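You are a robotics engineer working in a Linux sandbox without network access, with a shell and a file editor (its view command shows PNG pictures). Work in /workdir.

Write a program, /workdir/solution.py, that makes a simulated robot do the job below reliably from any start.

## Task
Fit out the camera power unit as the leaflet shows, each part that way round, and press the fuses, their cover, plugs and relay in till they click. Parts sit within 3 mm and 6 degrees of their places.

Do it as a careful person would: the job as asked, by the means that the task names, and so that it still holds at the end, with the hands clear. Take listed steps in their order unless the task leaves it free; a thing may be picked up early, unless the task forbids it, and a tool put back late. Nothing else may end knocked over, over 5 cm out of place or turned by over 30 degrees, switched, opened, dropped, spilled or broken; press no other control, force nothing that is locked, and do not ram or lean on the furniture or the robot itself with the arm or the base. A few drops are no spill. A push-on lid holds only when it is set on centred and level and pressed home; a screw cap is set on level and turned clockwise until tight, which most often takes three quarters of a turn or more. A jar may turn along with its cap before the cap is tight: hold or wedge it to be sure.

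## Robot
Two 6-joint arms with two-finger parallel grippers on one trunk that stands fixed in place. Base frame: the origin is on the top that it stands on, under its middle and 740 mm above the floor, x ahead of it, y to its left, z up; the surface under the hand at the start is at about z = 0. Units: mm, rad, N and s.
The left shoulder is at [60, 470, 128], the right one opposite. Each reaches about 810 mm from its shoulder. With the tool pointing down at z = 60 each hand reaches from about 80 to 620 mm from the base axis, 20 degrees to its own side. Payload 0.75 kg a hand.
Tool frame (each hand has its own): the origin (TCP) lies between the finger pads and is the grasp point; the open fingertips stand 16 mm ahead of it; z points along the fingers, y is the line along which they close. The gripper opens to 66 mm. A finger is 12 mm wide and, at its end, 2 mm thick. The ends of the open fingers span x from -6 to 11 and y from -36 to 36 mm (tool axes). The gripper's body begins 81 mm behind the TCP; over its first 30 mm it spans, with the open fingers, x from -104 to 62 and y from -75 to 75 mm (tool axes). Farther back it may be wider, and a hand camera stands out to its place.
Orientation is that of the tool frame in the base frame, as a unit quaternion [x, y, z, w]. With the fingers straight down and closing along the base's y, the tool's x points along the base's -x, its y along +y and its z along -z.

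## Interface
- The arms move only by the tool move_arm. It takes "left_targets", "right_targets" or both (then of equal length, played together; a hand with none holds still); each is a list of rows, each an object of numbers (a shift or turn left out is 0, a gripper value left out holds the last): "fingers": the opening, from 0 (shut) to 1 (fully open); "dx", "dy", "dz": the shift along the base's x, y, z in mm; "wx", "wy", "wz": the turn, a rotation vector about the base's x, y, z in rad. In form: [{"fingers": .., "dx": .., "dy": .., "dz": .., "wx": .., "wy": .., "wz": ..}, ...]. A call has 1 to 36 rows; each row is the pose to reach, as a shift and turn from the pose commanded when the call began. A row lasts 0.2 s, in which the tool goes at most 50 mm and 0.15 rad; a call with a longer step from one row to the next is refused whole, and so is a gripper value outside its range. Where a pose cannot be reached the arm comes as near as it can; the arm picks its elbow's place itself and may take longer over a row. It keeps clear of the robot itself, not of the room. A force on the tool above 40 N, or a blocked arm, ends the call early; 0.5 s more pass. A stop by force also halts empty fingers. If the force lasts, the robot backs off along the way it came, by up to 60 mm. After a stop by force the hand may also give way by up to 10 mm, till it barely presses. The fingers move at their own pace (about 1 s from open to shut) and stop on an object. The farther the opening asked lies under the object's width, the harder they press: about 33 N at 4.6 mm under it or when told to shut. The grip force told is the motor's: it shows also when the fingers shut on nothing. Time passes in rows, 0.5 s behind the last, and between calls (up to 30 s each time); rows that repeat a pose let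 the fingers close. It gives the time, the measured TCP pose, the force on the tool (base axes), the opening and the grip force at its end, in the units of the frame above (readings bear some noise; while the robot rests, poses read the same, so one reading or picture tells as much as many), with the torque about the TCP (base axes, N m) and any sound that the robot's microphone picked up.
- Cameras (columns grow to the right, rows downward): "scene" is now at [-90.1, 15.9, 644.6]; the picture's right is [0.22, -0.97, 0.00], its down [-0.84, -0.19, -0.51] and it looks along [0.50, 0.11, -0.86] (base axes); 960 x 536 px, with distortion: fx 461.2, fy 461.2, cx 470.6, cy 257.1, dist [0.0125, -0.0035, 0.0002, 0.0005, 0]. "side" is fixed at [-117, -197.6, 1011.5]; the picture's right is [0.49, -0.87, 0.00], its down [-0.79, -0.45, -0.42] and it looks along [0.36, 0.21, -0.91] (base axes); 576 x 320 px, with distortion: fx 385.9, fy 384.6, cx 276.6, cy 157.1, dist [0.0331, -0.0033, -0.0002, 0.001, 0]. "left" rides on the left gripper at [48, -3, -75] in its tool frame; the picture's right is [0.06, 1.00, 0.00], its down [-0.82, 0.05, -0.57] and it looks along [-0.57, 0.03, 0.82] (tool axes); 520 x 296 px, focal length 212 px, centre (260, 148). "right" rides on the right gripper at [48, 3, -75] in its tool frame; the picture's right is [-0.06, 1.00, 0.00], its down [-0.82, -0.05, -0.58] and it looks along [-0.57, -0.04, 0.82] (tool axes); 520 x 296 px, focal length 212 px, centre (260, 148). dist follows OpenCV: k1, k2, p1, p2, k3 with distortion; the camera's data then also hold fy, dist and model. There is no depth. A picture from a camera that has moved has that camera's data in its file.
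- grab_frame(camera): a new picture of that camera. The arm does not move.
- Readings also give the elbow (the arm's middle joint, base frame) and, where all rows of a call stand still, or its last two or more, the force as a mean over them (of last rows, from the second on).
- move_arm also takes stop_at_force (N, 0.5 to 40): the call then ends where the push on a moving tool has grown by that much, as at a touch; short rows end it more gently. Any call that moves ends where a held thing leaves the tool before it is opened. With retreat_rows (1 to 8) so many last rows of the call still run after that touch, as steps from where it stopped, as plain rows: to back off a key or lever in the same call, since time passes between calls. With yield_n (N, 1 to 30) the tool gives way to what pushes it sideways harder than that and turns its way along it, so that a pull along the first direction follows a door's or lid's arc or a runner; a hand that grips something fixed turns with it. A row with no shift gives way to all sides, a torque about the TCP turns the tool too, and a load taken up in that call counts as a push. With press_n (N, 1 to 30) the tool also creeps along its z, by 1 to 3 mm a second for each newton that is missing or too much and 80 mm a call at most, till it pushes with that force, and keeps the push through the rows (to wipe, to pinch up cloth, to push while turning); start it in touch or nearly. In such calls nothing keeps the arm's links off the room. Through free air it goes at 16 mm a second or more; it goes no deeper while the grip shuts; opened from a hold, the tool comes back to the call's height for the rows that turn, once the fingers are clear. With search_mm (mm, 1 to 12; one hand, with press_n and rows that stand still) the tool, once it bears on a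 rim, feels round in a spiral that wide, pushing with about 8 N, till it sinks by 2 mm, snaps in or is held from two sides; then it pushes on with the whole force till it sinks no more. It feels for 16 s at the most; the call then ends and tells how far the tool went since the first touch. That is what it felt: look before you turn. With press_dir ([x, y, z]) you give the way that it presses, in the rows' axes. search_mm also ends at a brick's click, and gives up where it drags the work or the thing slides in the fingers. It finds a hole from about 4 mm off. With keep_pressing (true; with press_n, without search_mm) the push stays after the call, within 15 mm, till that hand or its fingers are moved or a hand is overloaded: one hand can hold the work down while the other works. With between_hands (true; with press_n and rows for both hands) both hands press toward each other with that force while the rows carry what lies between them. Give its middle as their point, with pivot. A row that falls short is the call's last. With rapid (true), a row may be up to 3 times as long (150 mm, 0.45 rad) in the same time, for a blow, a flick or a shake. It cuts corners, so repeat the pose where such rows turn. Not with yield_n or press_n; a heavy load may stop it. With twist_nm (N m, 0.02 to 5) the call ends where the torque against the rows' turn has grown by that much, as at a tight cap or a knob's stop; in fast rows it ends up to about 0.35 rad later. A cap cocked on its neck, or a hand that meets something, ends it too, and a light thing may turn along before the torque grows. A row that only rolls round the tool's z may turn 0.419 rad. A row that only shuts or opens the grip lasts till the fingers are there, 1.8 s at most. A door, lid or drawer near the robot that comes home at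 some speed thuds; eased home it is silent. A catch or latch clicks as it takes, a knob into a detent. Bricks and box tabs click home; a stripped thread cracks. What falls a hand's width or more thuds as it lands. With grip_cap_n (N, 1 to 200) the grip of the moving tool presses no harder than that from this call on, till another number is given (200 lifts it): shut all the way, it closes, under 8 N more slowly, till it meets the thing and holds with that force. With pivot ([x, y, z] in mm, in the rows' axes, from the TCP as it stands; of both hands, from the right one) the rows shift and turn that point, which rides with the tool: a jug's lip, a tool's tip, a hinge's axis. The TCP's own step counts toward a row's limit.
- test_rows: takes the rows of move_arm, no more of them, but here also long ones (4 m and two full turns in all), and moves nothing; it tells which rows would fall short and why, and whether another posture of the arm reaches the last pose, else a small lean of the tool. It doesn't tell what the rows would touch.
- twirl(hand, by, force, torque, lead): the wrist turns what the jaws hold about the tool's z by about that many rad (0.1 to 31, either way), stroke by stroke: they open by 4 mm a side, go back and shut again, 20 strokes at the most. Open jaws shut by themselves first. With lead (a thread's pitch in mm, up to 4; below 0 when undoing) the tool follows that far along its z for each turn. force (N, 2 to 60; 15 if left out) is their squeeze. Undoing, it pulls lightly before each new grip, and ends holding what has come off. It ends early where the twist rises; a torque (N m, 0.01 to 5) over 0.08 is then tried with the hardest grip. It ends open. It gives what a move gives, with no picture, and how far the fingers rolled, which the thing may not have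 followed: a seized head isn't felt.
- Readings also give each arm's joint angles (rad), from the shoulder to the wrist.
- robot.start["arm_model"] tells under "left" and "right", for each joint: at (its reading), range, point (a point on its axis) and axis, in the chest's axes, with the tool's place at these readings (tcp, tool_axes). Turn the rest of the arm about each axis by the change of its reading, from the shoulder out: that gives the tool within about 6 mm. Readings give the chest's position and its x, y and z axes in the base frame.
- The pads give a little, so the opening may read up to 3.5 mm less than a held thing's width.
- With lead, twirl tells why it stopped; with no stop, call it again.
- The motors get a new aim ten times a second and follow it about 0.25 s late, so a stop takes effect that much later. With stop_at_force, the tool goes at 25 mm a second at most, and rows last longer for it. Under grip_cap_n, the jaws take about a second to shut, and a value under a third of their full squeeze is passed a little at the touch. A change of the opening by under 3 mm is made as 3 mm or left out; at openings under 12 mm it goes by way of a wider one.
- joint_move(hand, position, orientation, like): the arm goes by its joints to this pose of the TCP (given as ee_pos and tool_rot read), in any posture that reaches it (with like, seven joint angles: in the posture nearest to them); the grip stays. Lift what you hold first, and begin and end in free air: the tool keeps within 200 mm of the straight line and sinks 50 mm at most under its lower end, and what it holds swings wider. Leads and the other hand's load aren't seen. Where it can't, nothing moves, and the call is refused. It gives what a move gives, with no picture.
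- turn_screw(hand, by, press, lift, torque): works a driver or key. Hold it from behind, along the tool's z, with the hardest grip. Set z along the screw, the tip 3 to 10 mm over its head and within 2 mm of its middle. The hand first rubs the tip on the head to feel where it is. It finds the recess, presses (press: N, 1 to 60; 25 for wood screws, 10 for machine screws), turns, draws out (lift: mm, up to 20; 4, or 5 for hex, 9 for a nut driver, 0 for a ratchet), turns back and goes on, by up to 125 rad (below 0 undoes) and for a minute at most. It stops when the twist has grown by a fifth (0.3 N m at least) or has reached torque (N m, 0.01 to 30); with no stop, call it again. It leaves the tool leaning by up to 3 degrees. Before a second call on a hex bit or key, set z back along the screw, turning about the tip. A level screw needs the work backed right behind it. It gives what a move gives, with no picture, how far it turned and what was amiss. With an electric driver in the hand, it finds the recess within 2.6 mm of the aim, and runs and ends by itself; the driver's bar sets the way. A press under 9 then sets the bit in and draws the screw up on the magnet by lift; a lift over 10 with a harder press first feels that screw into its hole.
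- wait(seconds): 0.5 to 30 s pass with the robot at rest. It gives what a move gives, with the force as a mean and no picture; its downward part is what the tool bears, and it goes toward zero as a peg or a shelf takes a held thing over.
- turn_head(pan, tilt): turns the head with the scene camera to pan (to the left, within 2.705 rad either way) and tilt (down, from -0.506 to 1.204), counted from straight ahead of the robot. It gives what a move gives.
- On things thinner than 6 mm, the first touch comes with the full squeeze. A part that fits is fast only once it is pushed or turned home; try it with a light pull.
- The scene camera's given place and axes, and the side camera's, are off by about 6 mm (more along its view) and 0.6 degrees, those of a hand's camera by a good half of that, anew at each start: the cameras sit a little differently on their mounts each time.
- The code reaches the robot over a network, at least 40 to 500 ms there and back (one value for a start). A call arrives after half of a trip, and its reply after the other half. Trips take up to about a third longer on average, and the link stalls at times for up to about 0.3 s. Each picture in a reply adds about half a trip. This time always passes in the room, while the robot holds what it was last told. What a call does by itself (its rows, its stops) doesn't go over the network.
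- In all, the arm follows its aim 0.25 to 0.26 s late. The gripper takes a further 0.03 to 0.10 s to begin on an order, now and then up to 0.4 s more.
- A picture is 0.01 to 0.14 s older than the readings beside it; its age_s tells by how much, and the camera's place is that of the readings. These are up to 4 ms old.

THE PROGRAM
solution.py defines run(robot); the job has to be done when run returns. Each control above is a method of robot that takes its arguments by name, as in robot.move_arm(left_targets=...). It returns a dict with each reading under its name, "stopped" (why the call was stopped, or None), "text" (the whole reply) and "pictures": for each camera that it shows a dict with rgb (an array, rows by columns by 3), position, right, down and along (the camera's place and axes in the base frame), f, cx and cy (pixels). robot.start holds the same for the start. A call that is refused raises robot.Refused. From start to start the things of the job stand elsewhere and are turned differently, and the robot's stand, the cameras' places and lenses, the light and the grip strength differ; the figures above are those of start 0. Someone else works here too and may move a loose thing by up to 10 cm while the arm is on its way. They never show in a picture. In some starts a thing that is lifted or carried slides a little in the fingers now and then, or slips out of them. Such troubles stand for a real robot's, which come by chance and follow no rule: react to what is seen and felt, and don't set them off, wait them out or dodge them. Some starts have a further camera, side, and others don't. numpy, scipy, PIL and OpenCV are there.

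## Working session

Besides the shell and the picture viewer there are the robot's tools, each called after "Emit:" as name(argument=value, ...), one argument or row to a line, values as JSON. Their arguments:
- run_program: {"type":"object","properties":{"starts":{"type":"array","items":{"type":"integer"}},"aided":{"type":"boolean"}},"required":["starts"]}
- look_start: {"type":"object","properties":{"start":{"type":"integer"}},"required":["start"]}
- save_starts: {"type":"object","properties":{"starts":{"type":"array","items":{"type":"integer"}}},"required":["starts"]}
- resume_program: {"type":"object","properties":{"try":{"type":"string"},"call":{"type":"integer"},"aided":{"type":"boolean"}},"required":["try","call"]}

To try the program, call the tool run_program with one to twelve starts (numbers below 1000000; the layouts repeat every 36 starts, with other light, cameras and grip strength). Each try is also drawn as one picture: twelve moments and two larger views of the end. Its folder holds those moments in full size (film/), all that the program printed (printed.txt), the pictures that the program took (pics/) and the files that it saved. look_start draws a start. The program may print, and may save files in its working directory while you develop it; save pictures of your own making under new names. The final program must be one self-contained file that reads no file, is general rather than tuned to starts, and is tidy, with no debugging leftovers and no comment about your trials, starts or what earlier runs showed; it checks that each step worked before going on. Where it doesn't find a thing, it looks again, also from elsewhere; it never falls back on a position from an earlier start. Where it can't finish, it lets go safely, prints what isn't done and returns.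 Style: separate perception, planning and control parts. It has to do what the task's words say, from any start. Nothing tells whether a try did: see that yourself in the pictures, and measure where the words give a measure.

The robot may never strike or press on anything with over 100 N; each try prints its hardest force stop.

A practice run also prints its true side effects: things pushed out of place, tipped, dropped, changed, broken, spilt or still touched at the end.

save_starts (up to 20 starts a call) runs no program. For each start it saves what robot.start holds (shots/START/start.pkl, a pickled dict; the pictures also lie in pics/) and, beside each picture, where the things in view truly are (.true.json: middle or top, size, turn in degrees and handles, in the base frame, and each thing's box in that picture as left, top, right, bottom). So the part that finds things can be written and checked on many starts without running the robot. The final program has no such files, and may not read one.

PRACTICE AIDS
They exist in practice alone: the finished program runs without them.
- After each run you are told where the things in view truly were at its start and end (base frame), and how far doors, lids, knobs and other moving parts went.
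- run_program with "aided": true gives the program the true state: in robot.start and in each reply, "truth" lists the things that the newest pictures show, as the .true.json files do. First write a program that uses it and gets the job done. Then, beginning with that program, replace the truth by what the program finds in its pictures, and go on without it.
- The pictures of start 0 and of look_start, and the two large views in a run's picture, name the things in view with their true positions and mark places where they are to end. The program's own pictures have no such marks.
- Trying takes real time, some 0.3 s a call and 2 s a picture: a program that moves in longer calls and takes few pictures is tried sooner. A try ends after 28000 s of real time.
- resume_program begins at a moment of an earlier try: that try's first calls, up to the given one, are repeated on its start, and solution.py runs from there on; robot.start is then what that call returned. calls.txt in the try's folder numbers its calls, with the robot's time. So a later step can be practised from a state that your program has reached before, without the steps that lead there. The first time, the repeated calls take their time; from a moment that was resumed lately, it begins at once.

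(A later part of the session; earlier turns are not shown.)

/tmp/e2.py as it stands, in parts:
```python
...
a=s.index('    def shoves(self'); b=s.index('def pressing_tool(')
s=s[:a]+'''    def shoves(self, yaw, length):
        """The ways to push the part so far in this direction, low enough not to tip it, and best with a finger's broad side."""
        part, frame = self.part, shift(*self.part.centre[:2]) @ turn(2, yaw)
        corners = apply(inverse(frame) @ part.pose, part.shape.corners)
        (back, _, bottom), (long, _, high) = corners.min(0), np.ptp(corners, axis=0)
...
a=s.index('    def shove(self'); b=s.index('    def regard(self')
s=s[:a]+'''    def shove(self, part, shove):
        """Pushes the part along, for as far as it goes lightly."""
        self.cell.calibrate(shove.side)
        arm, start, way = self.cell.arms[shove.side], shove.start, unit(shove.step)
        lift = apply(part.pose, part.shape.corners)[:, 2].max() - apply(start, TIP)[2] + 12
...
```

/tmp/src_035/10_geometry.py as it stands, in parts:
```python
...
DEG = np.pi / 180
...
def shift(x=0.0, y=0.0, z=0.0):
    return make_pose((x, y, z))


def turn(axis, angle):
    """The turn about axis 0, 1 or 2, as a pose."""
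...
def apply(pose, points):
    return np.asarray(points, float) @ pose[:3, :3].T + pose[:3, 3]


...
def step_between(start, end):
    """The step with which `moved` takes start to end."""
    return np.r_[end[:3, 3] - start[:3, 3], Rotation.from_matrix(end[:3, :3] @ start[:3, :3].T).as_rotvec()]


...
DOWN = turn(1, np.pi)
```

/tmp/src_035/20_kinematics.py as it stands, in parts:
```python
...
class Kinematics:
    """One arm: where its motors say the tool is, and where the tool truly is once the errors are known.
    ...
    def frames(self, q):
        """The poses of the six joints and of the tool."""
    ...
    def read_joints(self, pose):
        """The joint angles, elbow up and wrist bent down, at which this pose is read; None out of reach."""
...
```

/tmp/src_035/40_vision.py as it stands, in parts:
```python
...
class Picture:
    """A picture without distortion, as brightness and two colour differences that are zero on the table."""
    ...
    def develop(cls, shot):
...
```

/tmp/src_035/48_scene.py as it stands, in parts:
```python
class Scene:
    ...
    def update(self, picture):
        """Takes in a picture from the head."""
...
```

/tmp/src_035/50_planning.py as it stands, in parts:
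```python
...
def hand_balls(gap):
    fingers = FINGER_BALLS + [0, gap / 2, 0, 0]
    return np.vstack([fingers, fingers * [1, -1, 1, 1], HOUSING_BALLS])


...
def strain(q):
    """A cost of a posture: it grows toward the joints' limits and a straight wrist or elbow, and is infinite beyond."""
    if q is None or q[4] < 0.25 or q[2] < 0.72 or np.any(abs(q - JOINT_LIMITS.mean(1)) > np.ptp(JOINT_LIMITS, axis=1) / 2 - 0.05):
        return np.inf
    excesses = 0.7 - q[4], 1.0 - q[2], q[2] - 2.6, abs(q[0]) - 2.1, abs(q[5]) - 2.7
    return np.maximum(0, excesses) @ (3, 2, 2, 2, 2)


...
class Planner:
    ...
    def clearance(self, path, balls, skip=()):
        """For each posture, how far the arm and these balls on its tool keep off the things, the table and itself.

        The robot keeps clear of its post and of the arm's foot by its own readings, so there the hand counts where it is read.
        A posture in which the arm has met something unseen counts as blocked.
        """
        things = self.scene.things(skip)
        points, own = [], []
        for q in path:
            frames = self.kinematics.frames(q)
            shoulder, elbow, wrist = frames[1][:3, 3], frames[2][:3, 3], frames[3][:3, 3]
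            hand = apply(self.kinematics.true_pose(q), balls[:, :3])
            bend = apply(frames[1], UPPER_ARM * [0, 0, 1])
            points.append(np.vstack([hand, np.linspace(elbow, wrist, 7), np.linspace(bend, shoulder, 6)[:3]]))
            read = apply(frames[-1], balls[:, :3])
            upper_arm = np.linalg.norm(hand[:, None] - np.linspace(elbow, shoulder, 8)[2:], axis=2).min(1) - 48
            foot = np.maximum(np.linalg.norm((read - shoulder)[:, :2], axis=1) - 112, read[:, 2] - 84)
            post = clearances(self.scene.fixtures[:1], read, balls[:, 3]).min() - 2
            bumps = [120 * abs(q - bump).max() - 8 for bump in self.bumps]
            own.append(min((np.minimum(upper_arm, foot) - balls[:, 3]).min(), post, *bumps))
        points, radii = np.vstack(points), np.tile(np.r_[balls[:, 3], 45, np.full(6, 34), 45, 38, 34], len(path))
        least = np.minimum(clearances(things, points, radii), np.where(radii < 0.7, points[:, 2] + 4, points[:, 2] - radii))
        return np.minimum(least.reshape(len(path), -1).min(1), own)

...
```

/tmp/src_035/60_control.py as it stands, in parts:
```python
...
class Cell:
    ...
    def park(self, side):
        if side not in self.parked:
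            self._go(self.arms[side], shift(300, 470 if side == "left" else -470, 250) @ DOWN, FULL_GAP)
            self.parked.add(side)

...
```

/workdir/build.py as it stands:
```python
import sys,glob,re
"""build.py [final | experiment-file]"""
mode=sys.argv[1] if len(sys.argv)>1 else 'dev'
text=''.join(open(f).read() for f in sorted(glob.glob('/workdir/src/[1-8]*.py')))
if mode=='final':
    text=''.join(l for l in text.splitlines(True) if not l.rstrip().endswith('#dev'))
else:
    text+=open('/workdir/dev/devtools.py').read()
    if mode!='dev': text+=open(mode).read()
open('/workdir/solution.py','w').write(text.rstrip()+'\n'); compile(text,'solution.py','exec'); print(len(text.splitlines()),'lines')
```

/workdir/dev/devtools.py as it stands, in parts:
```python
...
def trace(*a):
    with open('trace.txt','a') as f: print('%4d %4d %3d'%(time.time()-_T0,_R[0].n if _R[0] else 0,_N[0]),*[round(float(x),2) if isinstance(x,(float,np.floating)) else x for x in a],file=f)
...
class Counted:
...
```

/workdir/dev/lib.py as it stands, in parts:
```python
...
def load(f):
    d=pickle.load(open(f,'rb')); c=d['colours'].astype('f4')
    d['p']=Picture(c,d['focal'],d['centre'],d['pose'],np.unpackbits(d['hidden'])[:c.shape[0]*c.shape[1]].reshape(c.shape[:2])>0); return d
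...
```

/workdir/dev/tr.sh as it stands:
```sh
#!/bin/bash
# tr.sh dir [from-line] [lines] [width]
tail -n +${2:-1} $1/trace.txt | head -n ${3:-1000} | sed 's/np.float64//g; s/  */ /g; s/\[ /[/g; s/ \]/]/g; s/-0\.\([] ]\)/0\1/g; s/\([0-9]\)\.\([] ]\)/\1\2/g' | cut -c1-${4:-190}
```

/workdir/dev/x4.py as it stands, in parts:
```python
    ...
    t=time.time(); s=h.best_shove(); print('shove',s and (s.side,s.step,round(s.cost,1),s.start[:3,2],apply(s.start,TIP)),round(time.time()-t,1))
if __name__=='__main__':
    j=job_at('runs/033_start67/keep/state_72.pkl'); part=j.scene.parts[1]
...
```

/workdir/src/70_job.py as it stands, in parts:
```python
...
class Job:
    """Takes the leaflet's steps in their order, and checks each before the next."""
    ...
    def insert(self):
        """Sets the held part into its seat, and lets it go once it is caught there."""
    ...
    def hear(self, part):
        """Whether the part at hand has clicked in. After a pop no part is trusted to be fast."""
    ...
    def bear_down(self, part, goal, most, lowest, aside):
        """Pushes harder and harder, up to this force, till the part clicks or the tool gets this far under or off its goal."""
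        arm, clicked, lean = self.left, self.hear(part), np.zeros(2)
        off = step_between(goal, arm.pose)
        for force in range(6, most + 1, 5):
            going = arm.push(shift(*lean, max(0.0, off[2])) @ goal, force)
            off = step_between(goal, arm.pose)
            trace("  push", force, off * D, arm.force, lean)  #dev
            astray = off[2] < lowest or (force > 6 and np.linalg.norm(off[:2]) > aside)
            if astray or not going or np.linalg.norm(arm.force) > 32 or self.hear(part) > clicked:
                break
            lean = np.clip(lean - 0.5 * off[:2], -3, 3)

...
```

```bash
cd /workdir; python3 - <<'E'
import re,glob,numpy as np,pickle,collections
last=[]
for f in sorted(glob.glob('/workdir/runs/03[3467]*/trace.txt')):
    L=open(f).read().split('\n'); checking=False
    for i,l in enumerate(L):
        if 'CHECKPOINT' in l: checking='check' in l.split('CHECKPOINT')[1]
        m=re.search(r'inspect (.*?) \[(.*?)\] ev .*TRUE \[(.*?)\] y(\S+) t(\d+)',l)
        if m and checking:
            last.append((m[1].split()[-1],np.array(m[2].split(),float),np.array(m[3].split(),float),int(m[5]),f.split('/')[3]))
for k in ['supply','battery','fuse','cover','plug','relay']:
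    r=[x for x in last if x[0]==k]
    print(k,len(r),'z seen',np.percentile([x[1][2] for x in r],[1,10,50,90,99]).round(1),'tilt seen',np.percentile([np.linalg.norm(x[1][3:5]) for x in r],[50,90,99]).round(1),'true tilt',sorted(collections.Counter(x[3] for x in r).items()))
for x in last:
    if x[3]>=3 or x[2][2]>0.5: print(x)
c=collections.Counter()
for f in sorted(glob.glob('/workdir/runs/03[3467]*/keep/end.pkl')):
    for t in pickle.load(open(f,'rb')):
        if any(k in t['name'] for k in ('e fuse','k fuse','d fuse','plug','relay','cover','supply','battery')): c[t.get('tilt',0)]+=1
print(sorted(c.items()))
E
dev/tr.sh runs/037_start103 1 4000 200 | awk '$2>=55 && $2<=200' | grep -v 'chassis\|spotted\|CHECK\|shoved\|arrivals' | head -50
```

```text
supply 89 z seen [-0.7 -0.5 -0.2  0.1  0.2] tilt seen [0.9 1.3 1.5] true tilt [(0, 89)]
battery 104 z seen [-1.7 -0.9  1.   4.1  6. ] tilt seen [1.2 1.8 2.7] true tilt [(0, 104)]
fuse 181 z seen [-1.3 -0.8  0.3  1.6  2.4] tilt seen [1.5 2.6 3.4] true tilt [(0, 82), (1, 70), (2, 11), (3, 7), (4, 4), (5, 5), (6, 2)]
cover 44 z seen [-1.3 -1.2 -0.9 -0.7 -0.6] tilt seen [0.4 0.9 2.2] true tilt [(0, 44)]
plug 197 z seen [-0.6  0.2  1.2  3.1  5.6] tilt seen [1.2 1.9 2.5] true tilt [(0, 197)]
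relay 44 z seen [-3.  -2.4 -1.5 -0.5  0.3] tilt seen [1.2 1.9 3.1] true tilt [(0, 30), (1, 14)]
('fuse', array([-0.2,  0. ,  2.4, -0. ,  0.1, -0.1]), array([0. , 0. , 0.9]), 1, '033_start30')
('fuse', array([-0.1, -0. , -0.1, -2.5, -0.4, -0.2]), array([ 0. ,  0. , -0.1]), 4, '033_start56')
('fuse', array([-0.1, -0. ,  0.5, -2.5,  0.2,  0.2]), array([ 0. ,  1. , -0.1]), 5, '033_start57')
('fuse', array([-0.2,  0.1,  2.2,  0.9,  0. , -0.2]), array([0. , 0. , 0.9]), 1, '033_start59')
('fuse', array([-0.3, -0.4,  1.8, -1.7,  0.5,  0.2]), array([ 0. ,  1. , -0.1]), 4, '033_start59')
('fuse', array([ 0.1, -0.3,  1.3, -2.9, -0.4,  0.3]), array([ 0. ,  1. , -0.1]), 5, '034_start72')
('fuse', array([-0.2, -0.3,  2.5, -0.7,  0.2,  0.4]), array([ 0. ,  0. , -0.1]), 4, '034_start78')
('fuse', array([-0.2,  0.8, -1. , -0.1,  0.2, -0.1]), array([ 0. ,  1. , -0.1]), 3, '034_start79')
('fuse', array([-0.1, -0.1,  1. , -1.8, -0.2,  0.1]), array([ 0. ,  1. , -0.1]), 5, '034_start81')
('fuse', array([-0.1,  0.2,  0. , -0.8, -0. ,  0.3]), array([ 0. ,  0. , -0.1]), 3, '034_start82')
('fuse', array([-0.2,  0.2,  0.5, -0.2,  0.3,  0.1]), array([ 0. ,  0. , -0.1]), 3, '036_start100')
('fuse', array([-0.1, -0.1,  0.6, -1.1,  0.4,  0. ]), array([ 0. ,  0. , -0.1]), 3, '036_start84')
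('fuse', array([-0.3, -0.1,  0. , -3.1,  0.6,  0. ]), array([ 0. ,  1. , -0.1]), 5, '036_start86')
('fuse', array([-0.2,  0.5, -0.4, -0.9, -0.1,  0.2]), array([ 0. ,  0. , -0.1]), 3, '036_start88')
('fuse', array([-0.1, -0. ,  0.3, -2.5,  0.2, -0.1]), array([ 0. ,  1. , -0.1]), 5, '036_start88')
('fuse', array([-0.1,  0.2,  0.3, -3.3, -0.1,  0.1]), array([ 0. ,  1. , -0.1]), 6, '036_start94')
('fuse', array([-0.2, -0.1, -0.5, -2.1,  0.2,  0.5]), array([ 0. ,  0. , -0.1]), 3, '036_start99')
('fuse', array([-0.1,  0.3, -0.9, -0.9, -0.1,  0.1]), array([ 0. ,  0. , -0.1]), 3, '037_start104')
('fuse', array([-0.2,  0. ,  1.6, -3.4,  0.4,  0.2]), array([0. , 1. , 0.9]), 6, '037_start108')
('fuse', array([-0.2, -0.1,  1.8, -0.9, -0.3, -0. ]), array([ 0. ,  0. , -0.1]), 4, '037_start113')
[(0, 492), (1, 48), (2, 7), (3, 1), (90, 28)]
 148 55 9 inspect supply [0 -0.7 -0.4 -0.4 0.8 -0.2] ev [67 67 67 67] TRUE [-0.1 -1.1 0.2] y-90 t0
 178 62 11 located battery score 1.37 lead 0.4 tint 0.89 0.78 130 [161.4 353.5 26.8] [0 0 1] was [162.6 355.2 26.1]
 179 62 13 neighbour 0.95 460 [0.8 -0.4 -0.1 0 -0.2 0.1]
 180 62 13 shove battery left [38.8 37.6 0] cost 2.45 [0.3 0.3 -0.9]
 227 80 13 fallen battery score 0.82 tint 0.81 [195.1 385.8 25.7] [0 0 1] was [196.1 387.2 26.8]
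 227 80 16 pick battery left cost 1.41 gap 57.15 depth 22.0 width 43.15 [-0.4 -0.4 -0.9] 
 237 83 16 above 0.8 [-0.4 0.3 0.4 0.1 -0.1 0.4] ev 0.64
 239 85 17 TEXT left hand out of reach, approached as far as the arm can: row 5 (row 5: the arm would meet the robot's body; short by 4.0 mm and 0.0 rad)
 239 85 17 TROUBLE the hand met something on its way down
 306 99 19 fallen battery score 0.88 tint 0.84 [194.9 385.9 26.3] [0 0 1] was [194.8 386.6 23.8]
 307 99 22 pick battery left cost 1.76 gap 48.15 depth 22.0 width 43.15 [-0.2 -0.2 -1] 
 312 101 22 above 0.77 [-0.2 0.1 0 -0.3 0.1 -0.1] ev 0.65
 314 103 23 TEXT left hand out of reach, approached as far as the arm can: row 5 (row 5: the arm would meet the robot's body; short by 4.0 mm and 0.0 rad)
 314 103 23 TROUBLE the hand met something on its way down
 384 117 25 fallen battery score 1.03 tint 0.73 [195 386.1 26.7] [0 0 1] was [194.8 386.6 23.8]
 386 117 28 shove battery left [13.6 13.3 0] cost 0.97 [0.5 0.5 -0.8]
 433 133 28 fallen battery score 0.64 tint 0.83 [203.6 394.1 26.2] [0 0 1] was [204.7 395.7 26.7]
 433 133 31 pick battery left cost 0.6 gap 57.15 depth 22.0 width 43.15 [-0.2 -0.2 -1] 
 440 135 31 above 0.77 [-0.1 0.3 0 0.5 -0.3 -0.3] ev 0.66
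 443 137 32 TEXT left hand out of reach, approached as far as the arm can: row 6 (row 6: the arm would meet the robot's body; short by 4.0 mm and 0.0 rad)
 443 137 32 TROUBLE the hand met something on its way down
 502 151 34 fallen battery score 0.76 tint 0.76 [203.5 394.6 26.6] [0 0 1] was [203.3 395.5 23.8]
 502 151 37 pick battery left cost 1.36 gap 51.15 depth 22.0 width 43.15 [-0.2 -0.2 -1] 
 513 154 37 above 0.72 [0.1 -0.1 -0.6 -0.5 0.5 -0.3] ev 0.77
 515 157 38 TEXT left hand out of reach, approached as far as the arm can: row 2 (row 2: the arm would meet the robot's body; short by 5.0 mm and 0.0 rad)
 515 157 38 TROUBLE the hand met something on its way down
 601 171 40 fallen battery score 0.88 tint 0.85 [203.5 394 26.4] [0 0 1] was [203.3 395.5 23.8]
 602 171 43 shove battery left [13.6 13.3 0] cost 0.98 [0.5 0.4 -0.8]
 681 189 43 fallen battery score 0.67 tint 0.74 [212.2 402.5 26.1] [0 0 1] was [213.5 403.7 26.4]
 681 189 46 pick battery left cost 0.6 gap 57.15 depth 22.0 width 43.15 [-0.2 -0.2 -1] 
 694 192 46 above 0.68 [0 -0.2 -0.1 -0.2 0.3 -0.2] ev 0.76
 697 195 47 down -0.7 [-0.4 -0.2 -0.6 0 0.4 -0.3] [1.3 1.8 7.6]
 698 196 47 shut 42.8 [-0.2 -0.7 -1 -0.2 0.4 -0.4]
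 701 198 47 held 42.8 [-0.9 -0.1 -0.1 0.1 0.5 -0.2] ev 0.58
```

```bash
cd /workdir; cat > dev/e41.py <<'E'

def run(robot):
    robot=Counted(robot); job=Job(robot); rng=np.random.default_rng(0); out=[]
    arm=job.cell.arms['left']; kin=arm.kinematics
    job.scene.update(Picture.develop(robot.start['pictures']['scene'])) if False else None
    job.cell.park('right'); job.cell.park('left')
    while len(out)<700:
        r,az,yaw,tilt=rng.uniform(100,250),rng.uniform(-130,20)*DEG,rng.uniform(0,2*np.pi),rng.choice([0,0,-15,15,-30,30,40,-50])*DEG
        T=shift(60+r*np.cos(az),470+r*np.sin(az),0)@turn(2,yaw)@turn(1,tilt)@DOWN
        zs=np.r_[220,190,160,np.arange(140,9,-5.)]
        qs=[kin.read_joints(shift(z=z)@T) for z in zs]
        if any(strain(q)==np.inf for q in qs) or abs(qs[0][5]-arm.q[5])>2.6: continue
        rows=[dict(zip(("dx","dy","dz","wx","wy","wz"),step_between(arm.aim,shift(z=z)@T).round(4).tolist())) for z in zs]
        try: text=robot.test_rows(left_targets=rows)['text']
        except robot.Refused as e: text='REFUSED '+str(e)
        out.append((T,zs,text))
        if len(out)%50==0: pickle.dump(out,open('rows.pkl','wb'))
E
python3 build.py dev/e41.py
```

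```text
2715 lines
```

Emit:
run_program(
  starts=[103],
  aided=true,
)

```text
start 103: the program ran to its end; ended at 280 s after 704 calls; force stops 0; side effects: none; picture: runs/038_start103/film.png
truly, at the start (base frame, mm): supply module middle [259.0, 509.0, 17.0], turned 13.0 degrees; backup battery middle [161.0, 353.0, 26.0], turned -136.0 degrees; purple fuse middle [109.0, 16.0, 3.0], turned -53.0 degrees; pink fuse middle [69.0, 76.0, 3.0], turned -11.0 degrees; orange fuse middle [232.0, -169.0, 9.0], turned -118.0 degrees; red fuse middle [332.0, -217.0, 3.0], turned 62.0 degrees; output plug middle [390.0, 312.0, 6.0], turned -46.0 degrees; output plug middle [408.0, 107.0, 6.0], turned 135.0 degrees; output plug middle [90.0, -218.0, 6.0], turned -15.0 degrees; output plug middle [421.0, -114.0, 6.0], turned 125.0 degrees; blue relay middle [331.0, -62.0, 14.0], turned -175.0 degrees; fuse cover middle [307.0, 382.0, 14.0], turned -107.0 degrees; diode ring middle [330.0, -414.0, 19.0], turned -90.0 degrees; leaflet middle [587.0, -570.0, 133.0], turned -90.0 degrees; sealing ring middle [330.0, -326.0, 18.0], turned -90.0 degrees; power board middle [246.0, -414.0, 21.0], turned -90.0 degrees
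truly, at the end (base frame, mm): supply module middle [259.0, 509.0, 17.0], turned 13.0 degrees; backup battery middle [161.0, 353.0, 26.0], turned -136.0 degrees; purple fuse middle [109.0, 16.0, 3.0], turned -53.0 degrees; pink fuse middle [69.0, 76.0, 3.0], turned -11.0 degrees; orange fuse middle [232.0, -169.0, 9.0], turned -118.0 degrees; red fuse middle [332.0, -217.0, 3.0], turned 62.0 degrees; output plug middle [390.0, 312.0, 6.0], turned -46.0 degrees; output plug middle [408.0, 107.0, 6.0], turned 135.0 degrees; output plug middle [90.0, -218.0, 6.0], turned -15.0 degrees; output plug middle [421.0, -114.0, 6.0], turned 125.0 degrees; blue relay middle [331.0, -62.0, 14.0], turned -175.0 degrees; fuse cover middle [307.0, 382.0, 14.0], turned -107.0 degrees; diode ring middle [330.0, -414.0, 19.0], turned -90.0 degrees; power board middle [246.0, -414.0, 21.0], turned -90.0 degrees; ribbed parts board middle [288.0, -370.0, 8.0], turned -90.0 degrees; sealing ring middle [330.0, -326.0, 18.0], turned -90.0 degrees
```

```bash
cd /workdir; python3 - <<'E'
import pickle,collections,re
o=pickle.load(open('runs/038_start103/rows.pkl','rb'))
c=collections.Counter(re.sub(r'[-\d.]+','N',t)[:260] for _,_,t in o)
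for k,v in c.most_common(6): print(v,repr(k))
print([t for _,_,t in o if 'body' in t][0][:900])
E
```

```text
288 'every row is in reach'
75 "left hand would fall short: row N, N, N, N, N, N, N, N, N, N, N, N, N, N, N, N, N, N, N (row N: the arm would meet the robot's body; short by N mm and N rad; no clear posture reaches the last pose from here)"
42 "left hand would fall short: row N, N, N, N, N, N, N, N, N, N, N, N, N, N, N, N, N, N (row N: the arm would meet the robot's body; short by N mm and N rad; no clear posture reaches the last pose from here)"
38 'left hand would fall short: row N, N, N, N, N, N, N, N, N, N, N, N, N, N, N, N, N, N, N, N, N, N, N, N, N, N, N, N, N, N (row N: joint N at its end (N is at the shoulder); short by N mm and N rad; another posture of the arm reaches the last pose)'
29 'left hand would fall short: row N, N, N, N, N, N, N, N, N, N, N, N, N, N, N, N, N, N, N, N, N, N, N, N, N, N, N, N, N, N (row N: joint N at its end (N is at the shoulder); short by N mm and N rad; no clear posture reaches the last pose from here; it does with '
19 'left hand would fall short: row N, N, N, N, N, N, N, N, N, N, N, N, N, N, N, N, N, N, N, N, N, N, N, N, N, N, N, N, N, N (row N: joint N at its end (N is at the shoulder); short by N mm and N rad; no clear posture reaches the last pose from here)'
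left hand would fall short: row 13, 14, 15, 16, 17, 18, 19, 20, 21, 22, 23, 24, 25, 26, 27, 28, 29, 30 (row 13: the arm would meet the robot's body; short by 7.0 mm and 0.0 rad; no clear posture reaches the last pose from here)
```

```bash
cd /workdir; cat > dev/x6.py <<'E'
import sys; sys.path.insert(0,'/workdir/dev')
exec(open('/workdir/dev/lib.py').read())
import re,collections
o=pickle.load(open('runs/038_start103/rows.pkl','rb')); kin=Kinematics('left'); S=[]
why=collections.Counter()
for T,zs,t in o:
    if 'every row' in t: S.append((T,zs,None)); continue
    m=re.search(r'fall short: row ([\d, ]+) \(row \d+: (.*?);',t); why[m[2][:30]]+=1
    first=int(m[1].split(',')[0])-1
    if 'body' in m[2]: S.append((T,zs,first))
print(why)
def own(T,balls):
    q=kin.read_joints(T); frames=kin.frames(q); shoulder,elbow=frames[1][:3,3],frames[2][:3,3]; read=apply(T,balls[:,:3])
    upper=np.linalg.norm(read[:,None]-np.linspace(elbow,shoulder,8)[2:],axis=2).min(1)-48
    foot=np.maximum(np.linalg.norm((read-shoulder)[:,:2],axis=1)-112,read[:,2]-84)
    return (upper-balls[:,3]).min(),(foot-balls[:,3]).min()
if __name__=='__main__':
  import matplotlib; matplotlib.use('Agg'); import matplotlib.pyplot as plt
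E
python3 - <<'E'
t=open('/workdir/dev/x6.py').read().split("if __name__")[0]
t+='''
B=hand_balls(66); im=np.full((660,1320,3),255,'u1'); rows=[]
for T,zs,first in S:
    z=zs[-1] if first is None else zs[first]; P=shift(z=z)@T; u,f=own(P,B); rows.append((first is not None,min(u,f),u,f,z))
    p=(int((T[0,3]-60)*1.8+200),int(-(T[1,3]-470)*1.8+170))
    if first is None: cv2.circle(im,p,3,(0,160,0),-1)
    else: cv2.putText(im,str(int(z)),p,0,.3,(0,0,255))
    if first is not None and min(u,f)>0: cv2.putText(im,str(int(min(u,f))),(p[0]+660,p[1]),0,.35,(0,0,255))
    if first is None and min(u,f)<0: cv2.putText(im,str(int(-min(u,f))),(p[0]+660,p[1]),0,.35,(255,0,0))
for k in (0,660):
    cv2.circle(im,(200+k,170),int(112*1.8),(0,0,0),1); cv2.circle(im,(200+k,170),3,(0,0,0),-1)
cv2.imwrite('view/a.png',im); R=np.array(rows,float)
print('blocked: model clearance at first blocked row',np.percentile(R[R[:,0]==1,1],[0,5,25,50,75,95,100]))
print('free: model clearance',np.percentile(R[R[:,0]==0,1],[0,5,25,50]))
'''
open('/workdir/dev/x6.py','w').write(t)
E
OMP_NUM_THREADS=1 python3 dev/x6.py
```

```text
Counter({"the arm would meet the robot's": 321, 'joint 6 at its end (1 is at th': 84, "the arm can't take that pose f": 4, 'joint 5 at its end (1 is at th': 2, 'joint 2 at its end (1 is at th': 1})
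blocked: model clearance at first blocked row [-28.49 -13.31  -5.46  -2.76  -0.     2.35   9.87]
free: model clearance [-11.98  -6.23   7.79  25.85]
```

View /workdir/view/a.png

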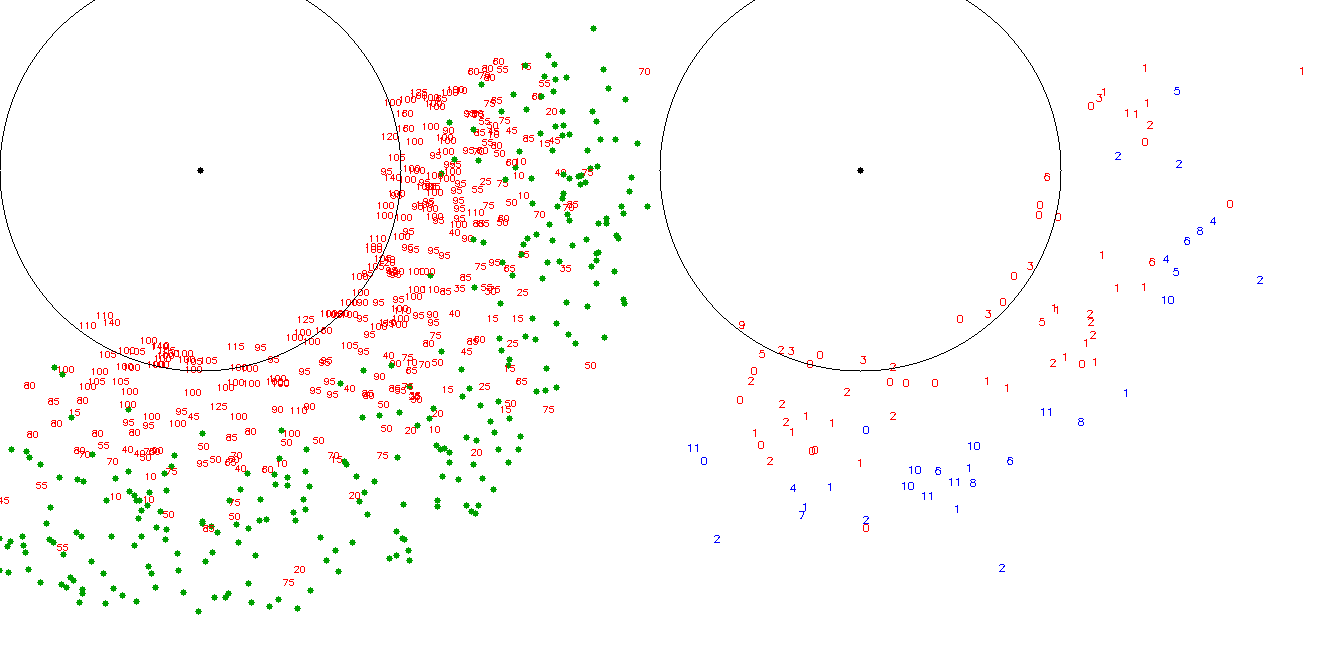

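```bash
cd /workdir; python3 - <<'E'
import sys
sys.path.insert(0,'dev'); from ed import sub
sub('50_planning.py','axis=1) - 112, read[:, 2] - 84)','axis=1) - 117, read[:, 2] - 86)')
sub('70_job.py','''np.linalg.norm(arm.force) > 32 or self.hear(part) > clicked:''','''np.linalg.norm(arm.force) > 32 or (force > 6 and self.hear(part) > clicked):''')
E
cat dev/feas.py; (OMP_NUM_THREADS=1 timeout 550 python3 dev/feas.py 1 0 3 5 12 17 18 29 31 > /tmp/f1.txt 2>&1 &  OMP_NUM_THREADS=1 timeout 550 python3 dev/feas.py 1 32 33 35 4 14 27 11 > /tmp/f2.txt 2>&1; wait); cut -c1-260 /tmp/f1.txt /tmp/f2.txt
```

```text
"""feas.py seed starts... : offline planning of whole layouts from truth"""
from lib import *
from truthlib import things as TT
NM={'supply':'supply module','battery':'backup battery','plug':'output plug','relay':'blue relay'}
VERBOSE[0]=False
def world(s,rng):
    T=TT(s); sc=Scene(); left=list(T); miss=[]
    g=lambda n: next((t for t in T if t['name']==n),None)
    ch=g('power unit chassis'); c=ch['centre'] if ch else {31:[263,150],33:[263,200]}.get(s,[313,200]) ; sc.chassis.pose=shift(c[0],c[1])
    t=g('fuse stand')
    if t: sc.scenery.append(Thing(STAND,shift(*t['centre'][:2])@turn(2,t['yaw']*DEG+np.pi/2),0))
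    t=g('leaflet'); sc.scenery.append(Thing(LEAFLET,(shift(*t['centre'][:2])@turn(2,t['yaw']*DEG+np.pi/2)@shift(-96) if t else shift(c[0]+220,c[1]+30))@LEAFLET_LEAN,6))
    sc.scenery.append(Thing(Shape(box(0,0,170,160,0,8,WOOD)+box(0,0,148,138,8,32,WOOD)),shift(c[0]+25,c[1]-520),2))
    sc.scenery.append(Thing(Shape(box(300,50,1500,100,0,900,WHITE)),shift(0,c[1]+485),8))
    for p in sc.parts:
        t=next((t for t in left if t['name']==NM.get(p.kind.name,p.kind.name)),None)
        if t is None: miss.append(p.kind.name); continue
        left.remove(t); R=turn(2,t['yaw']*DEG)@(turn(1,t['tilt']*DEG) if p.kind.small else np.eye(4))
        if p.kind.name=='plug': R=turn(2,t['yaw']*DEG)@turn(0,t['tilt']*DEG)@turn(2,np.pi/2)
        p.pose=shift(*t['centre'])@R@shift(*-p.shape.centre); p.doubt=2
        if t['tilt'] in (0,90) and t['centre'][2]<p.shape.size.min()/2+1.5: p.pose=shift(z=-apply(p.pose,p.shape.corners)[:,2].min())@p.pose
    pl={}
    for side in ('left','right'):
        k=Kinematics(side); k.errors=k.USUAL_ERRORS+np.r_[rng.normal(size=6)*[.015,.015,.015,.04,.03,.04],np.zeros(16)]; pl[side]=Planner(k,sc)
    return sc,pl,miss
def play(s,seed):
    sc,pl,miss=world(s,np.random.default_rng(seed*100+s)); out=[]; ch=sc.chassis.pose
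    for p in sc.parts:
        if p.pose is not None:
            p.doubt=0; note=''; at=p.centre
            for k in range(5):
                t0=time.time(); m=Handling(pl,p,ch).next_move(['left','right']); t0=time.time()-t0; note+=' SLOW%d'%t0 if t0>12 else ''
                if m is None: note+=' NONE'; break
                P=pl[m.side]; vs=[v for f in (0,35) for v in P.views(p.centre,(145 if p.kind.small else 205)+f,(-10,0,15),14,[p])] or P.views(p.centre,(215 if p.kind.small else 275),(-25,0,25,45),8.,[p])
                spread=min((a.toward@b.toward for a in vs for b in vs),default=9)
                note+=' %s%.1f'%(m.side[0],m.cost)+(' NOVIEW' if not vs else ' NARROW' if spread>.93 else '')
                if vs and P.route(vs[0].q,shift(z=m.grip.depth+14)@p.pose@m.grip.pose,hand_balls(66),5,34) is None: note+=' NOROUTE'
                if m.place is None: break
                p.pose=m.place
            else: note+=' LOOP'
            if any(x.isupper() for x in note) or k>1 or m.cost>3.5: out.append('%s(%d %d)%s'%(p.kind.name[:4],*at[:2],note))
        p.pose=ch@p.seat; p.doubt=0; p.seated=True
    print(s,ch[:2,3],'miss',len(miss),'|'.join(out),flush=True)
if __name__=='__main__':
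    for s in map(int,sys.argv[2:]): play(s,int(sys.argv[1]))
0 [313. 100.] miss 0 
3 [313. 100.] miss 0 pink(455 -65) r1.6 l1.4 NOROUTE|oran(381 -78) r1.5 l1.5 NOROUTE
5 [313. 200.] miss 0 
12 [313. 100.] miss 0 
17 [313. 100.] miss 0 
18 [313. 100.] miss 0 plug(506 17) l1.8 NARROW l0.6
29 [313. 100.] miss 0 
31 [263. 150.] miss 0 batt(161 353) NONE
32 [313. 100.] miss 0 
33 [263. 200.] miss 0 oran(89 -66) l0.3 NARROW
35 [263. 150.] miss 0 
4 [263. 150.] miss 0 
14 [313. 100.] miss 0 
27 [313. 100.] miss 0 
11 [313. 100.] miss 0 pink(472 -4) l1.3 NARROW l0.4
```

```bash
cd /workdir; f(){ dev/tr.sh runs/$1 1 4000 150 | awk -v a=$2 -v b=$3 '$2>=a && $2<=b' | grep -v 'chassis\|spotted\|CHECK' ; echo; }; f 037_start108 118 160; f 036_start101 198 222; f 037_start104 190 212
```

```text
 286 118 20 located purple fuse score 1.46 lead 0.4 tint 0.87 1.0 65 [263.5 -304.1 2.7] [-1 0 0] was [264.9 -304 2.5]
 286 118 22 pick purple fuse right cost 0.63 gap 33.0 depth 4.7 width 19.0 [0 0 -1] staged
 289 120 22 above 0.93 [0 0.1 0 0.1 0.3 0.1] ev 0.66
 291 123 23 down -0.7 [-0.1 0.1 -0.2 0 0.1 0.1] [0.4 1.8 9.3]
 292 124 23 shut 18.0 [-0.7 -1.1 -0.3 -0.3 0.3 0]
 295 126 23 held 17.7 [-0.3 -0.1 0.1 -0.1 0.5 0] ev 0.56
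 295 126 24 TROUBLE the arm has no free way
 304 131 24 held 17.7 [0.2 0 0.2 0 0 -0.2] ev 0.51
 321 140 26 arrivals [141.6 93.6 6] last seen [140 100 2.6]
 328 142 27 arrivals [140.9 93.5 6] last seen [140 100 2.6]
 350 149 27 fallen purple fuse score 1.26 tint 0.94 [140.2 97.2 2.9] [1 0 0] was [140.9 93.5 6]
 351 149 30 pick purple fuse left cost 1.56 gap 33.0 depth 4.7 width 19.0 [-0.3 0.6 -0.7] 
 359 152 30 above 0.91 [0.1 0.2 -0.4 -0.2 0.5 -0.5] ev 0.64
 362 155 31 down -0.7 [-0.7 0 -0.3 -0.2 0.2 0.1] [2.8 -8.9 8.2]
 363 156 31 shut 17.7 [-1.9 -0.4 -0.4 -0.2 0.5 0.1]
 365 158 31 held 17.7 [-0.6 0 0.7 0 -0.2 0.1] ev 0.64

 362 198 40 held 17.9 [-0.3 -0.3 0.6 0 0.9 0] ev 0.44
 362 198 41 TROUBLE the arm has no free way
 368 202 41 held 17.9 [0 0 0.4 -0.1 0.6 0] ev 0.47
 382 211 43 arrivals [162.1 -80.6 6] last seen [160 -80 2.6]
 387 213 44 arrivals [162.1 -80.6 6] last seen [160 -80 2.6]
 402 219 44 fallen pink fuse score 1.14 tint 0.69 [160.2 -80.6 3.2] [-1 0 0] was [162.1 -80.6 6]
 403 219 47 pick pink fuse left cost 0.83 gap 33.0 depth 4.7 width 19.0 [0 0 -1] staged
 405 221 47 above 0.84 [0.3 -0.1 -0.2 0 0 -0.1] ev 0.63

 413 190 43 above 0.83 [0.9 -0.8 0.5 -0.7 0.1 0.2] ev 0.72
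 415 193 44 down -0.7 [0.5 -0.2 -0.3 -0.1 -0.1 -0.3] [-2.7 4 4.2]
 415 194 44 shut 18.0 [0.3 -0.3 -0.4 -0.1 -0.1 -0.3]
 418 196 44 held 18.0 [-0.5 0.1 -0.4 0.1 -0.5 -0.2] ev 0.66
 423 198 45 held 18.0 [0.2 0 0.2 0 0.6 -0.1] ev 0.71
 423 198 46 off seat [-0.3 0.5 25.9 0.4 -0.3 0.3] [-10.1 15.9 -1.4] TRUE [-1 1 26.8] y91 t1
 425 200 46 held 18.0 [0.2 0 0.2 0.1 0.7 -0.1] ev 0.72
 425 200 47 off seat [0 0.2 15.8 0 -0.2 -0.1] [1.2 -4 5] TRUE [0 0 16.8] y91 t1
 426 201 47 lined up 3 [0 0.1 13.3 0.2 0 -0.1]
 430 204 47 lowered 3.0 [0.6 0.1 5.8 0 -0.2 0.2] [-6.8 11.6 7]
 432 205 47 push 6 [0.6 0.1 5.5 0 -0.2 0.2] [-0.8 -0.3 11] [0 0]
 433 206 47 push 11 [0.6 0.2 3.7 -0.1 -0.2 0.2] [2.2 -4.3 14.2] [-0.3 -0.1]
 435 207 47 TEXT heard: snap
 435 207 47 push 16 [0.4 0.2 -1.6 0.1 0 0.1] [7.8 -11.2 18.1] [-0.6 -0.2]
 436 208 47 held 18.0 [0.2 0 0.2 0.1 0.9 -0.1] ev 0.76
 436 208 48 off seat [0.2 0 -1.5 0.4 0 0.2] [7.8 -11.2 18.1] TRUE [0 0 -1.1] y91 t0
 441 211 48 TROUBLE it did not sit right
```

```bash
cd /workdir; cat dev/e32.py; grep -c "left the tool" runs/03[3467]*/trace.txt | grep -v ':0'
```

```text
import os
_S=int(os.getcwd().split('_start')[-1])
def run(robot):
    robot=Counted(robot); job=resumed(Job(robot)); rng=np.random.default_rng(_S+1000); sc=job.scene
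    real=job.insert; todo={p for p in sc.parts if rng.random()<(0.8 if not p.kind.small else 0.45)}
    def drop():
        hold=job.hold; part=hold.part; arm=job.left; pl=job.cell.planners['left']; C=sc.chassis.pose
        if part not in todo: return real()
        todo.discard(part)
        way=best_seat(pl,part,C,hold.tool,hold.grip.width)[0] or 0
        goal=shift(z=part.kind.rim+14)@seats_of(part,C)[way]@hold.tool
        balls=np.vstack([hand_balls(arm.gap),load_balls(part.shape,hold.tool)])
        path=pl.route(arm.q,goal,balls,12,24,[part]) or []
        cs=[apply(arm.kinematics.true_pose(q)@inverse(hold.tool),part.shape.centre) for q in path]
        ok=[i for i,c in enumerate(cs) if np.all(abs(apply(inverse(C),c)[:2])<(105,130))]
        if not ok: return real()
        i=rng.choice(ok); arm.follow(path[:i+1]); job.cell.ways_back.clear()
        arm.set_gap(min(66,hold.grip.width+14)); trace('DROP',part.kind.name,apply(inverse(C),cs[i]))
        raise Trouble('test drop')
    job.insert=drop
    try:
        for part in sc.parts:
            if not job.attempt(job.fit,part): trace('FAILED',part.kind.name); job.get_clear()
    finally:
        job.finish(); judge(robot)
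runs/033_start49/trace.txt:1
runs/034_start72/trace.txt:1
runs/034_start80/trace.txt:1
runs/034_start83/trace.txt:1
```

```bash
cd /workdir; python3 build.py dev/e32.py; rm -rf /tmp/src_039; cp -r src /tmp/src_039
```

```text
2723 lines
```

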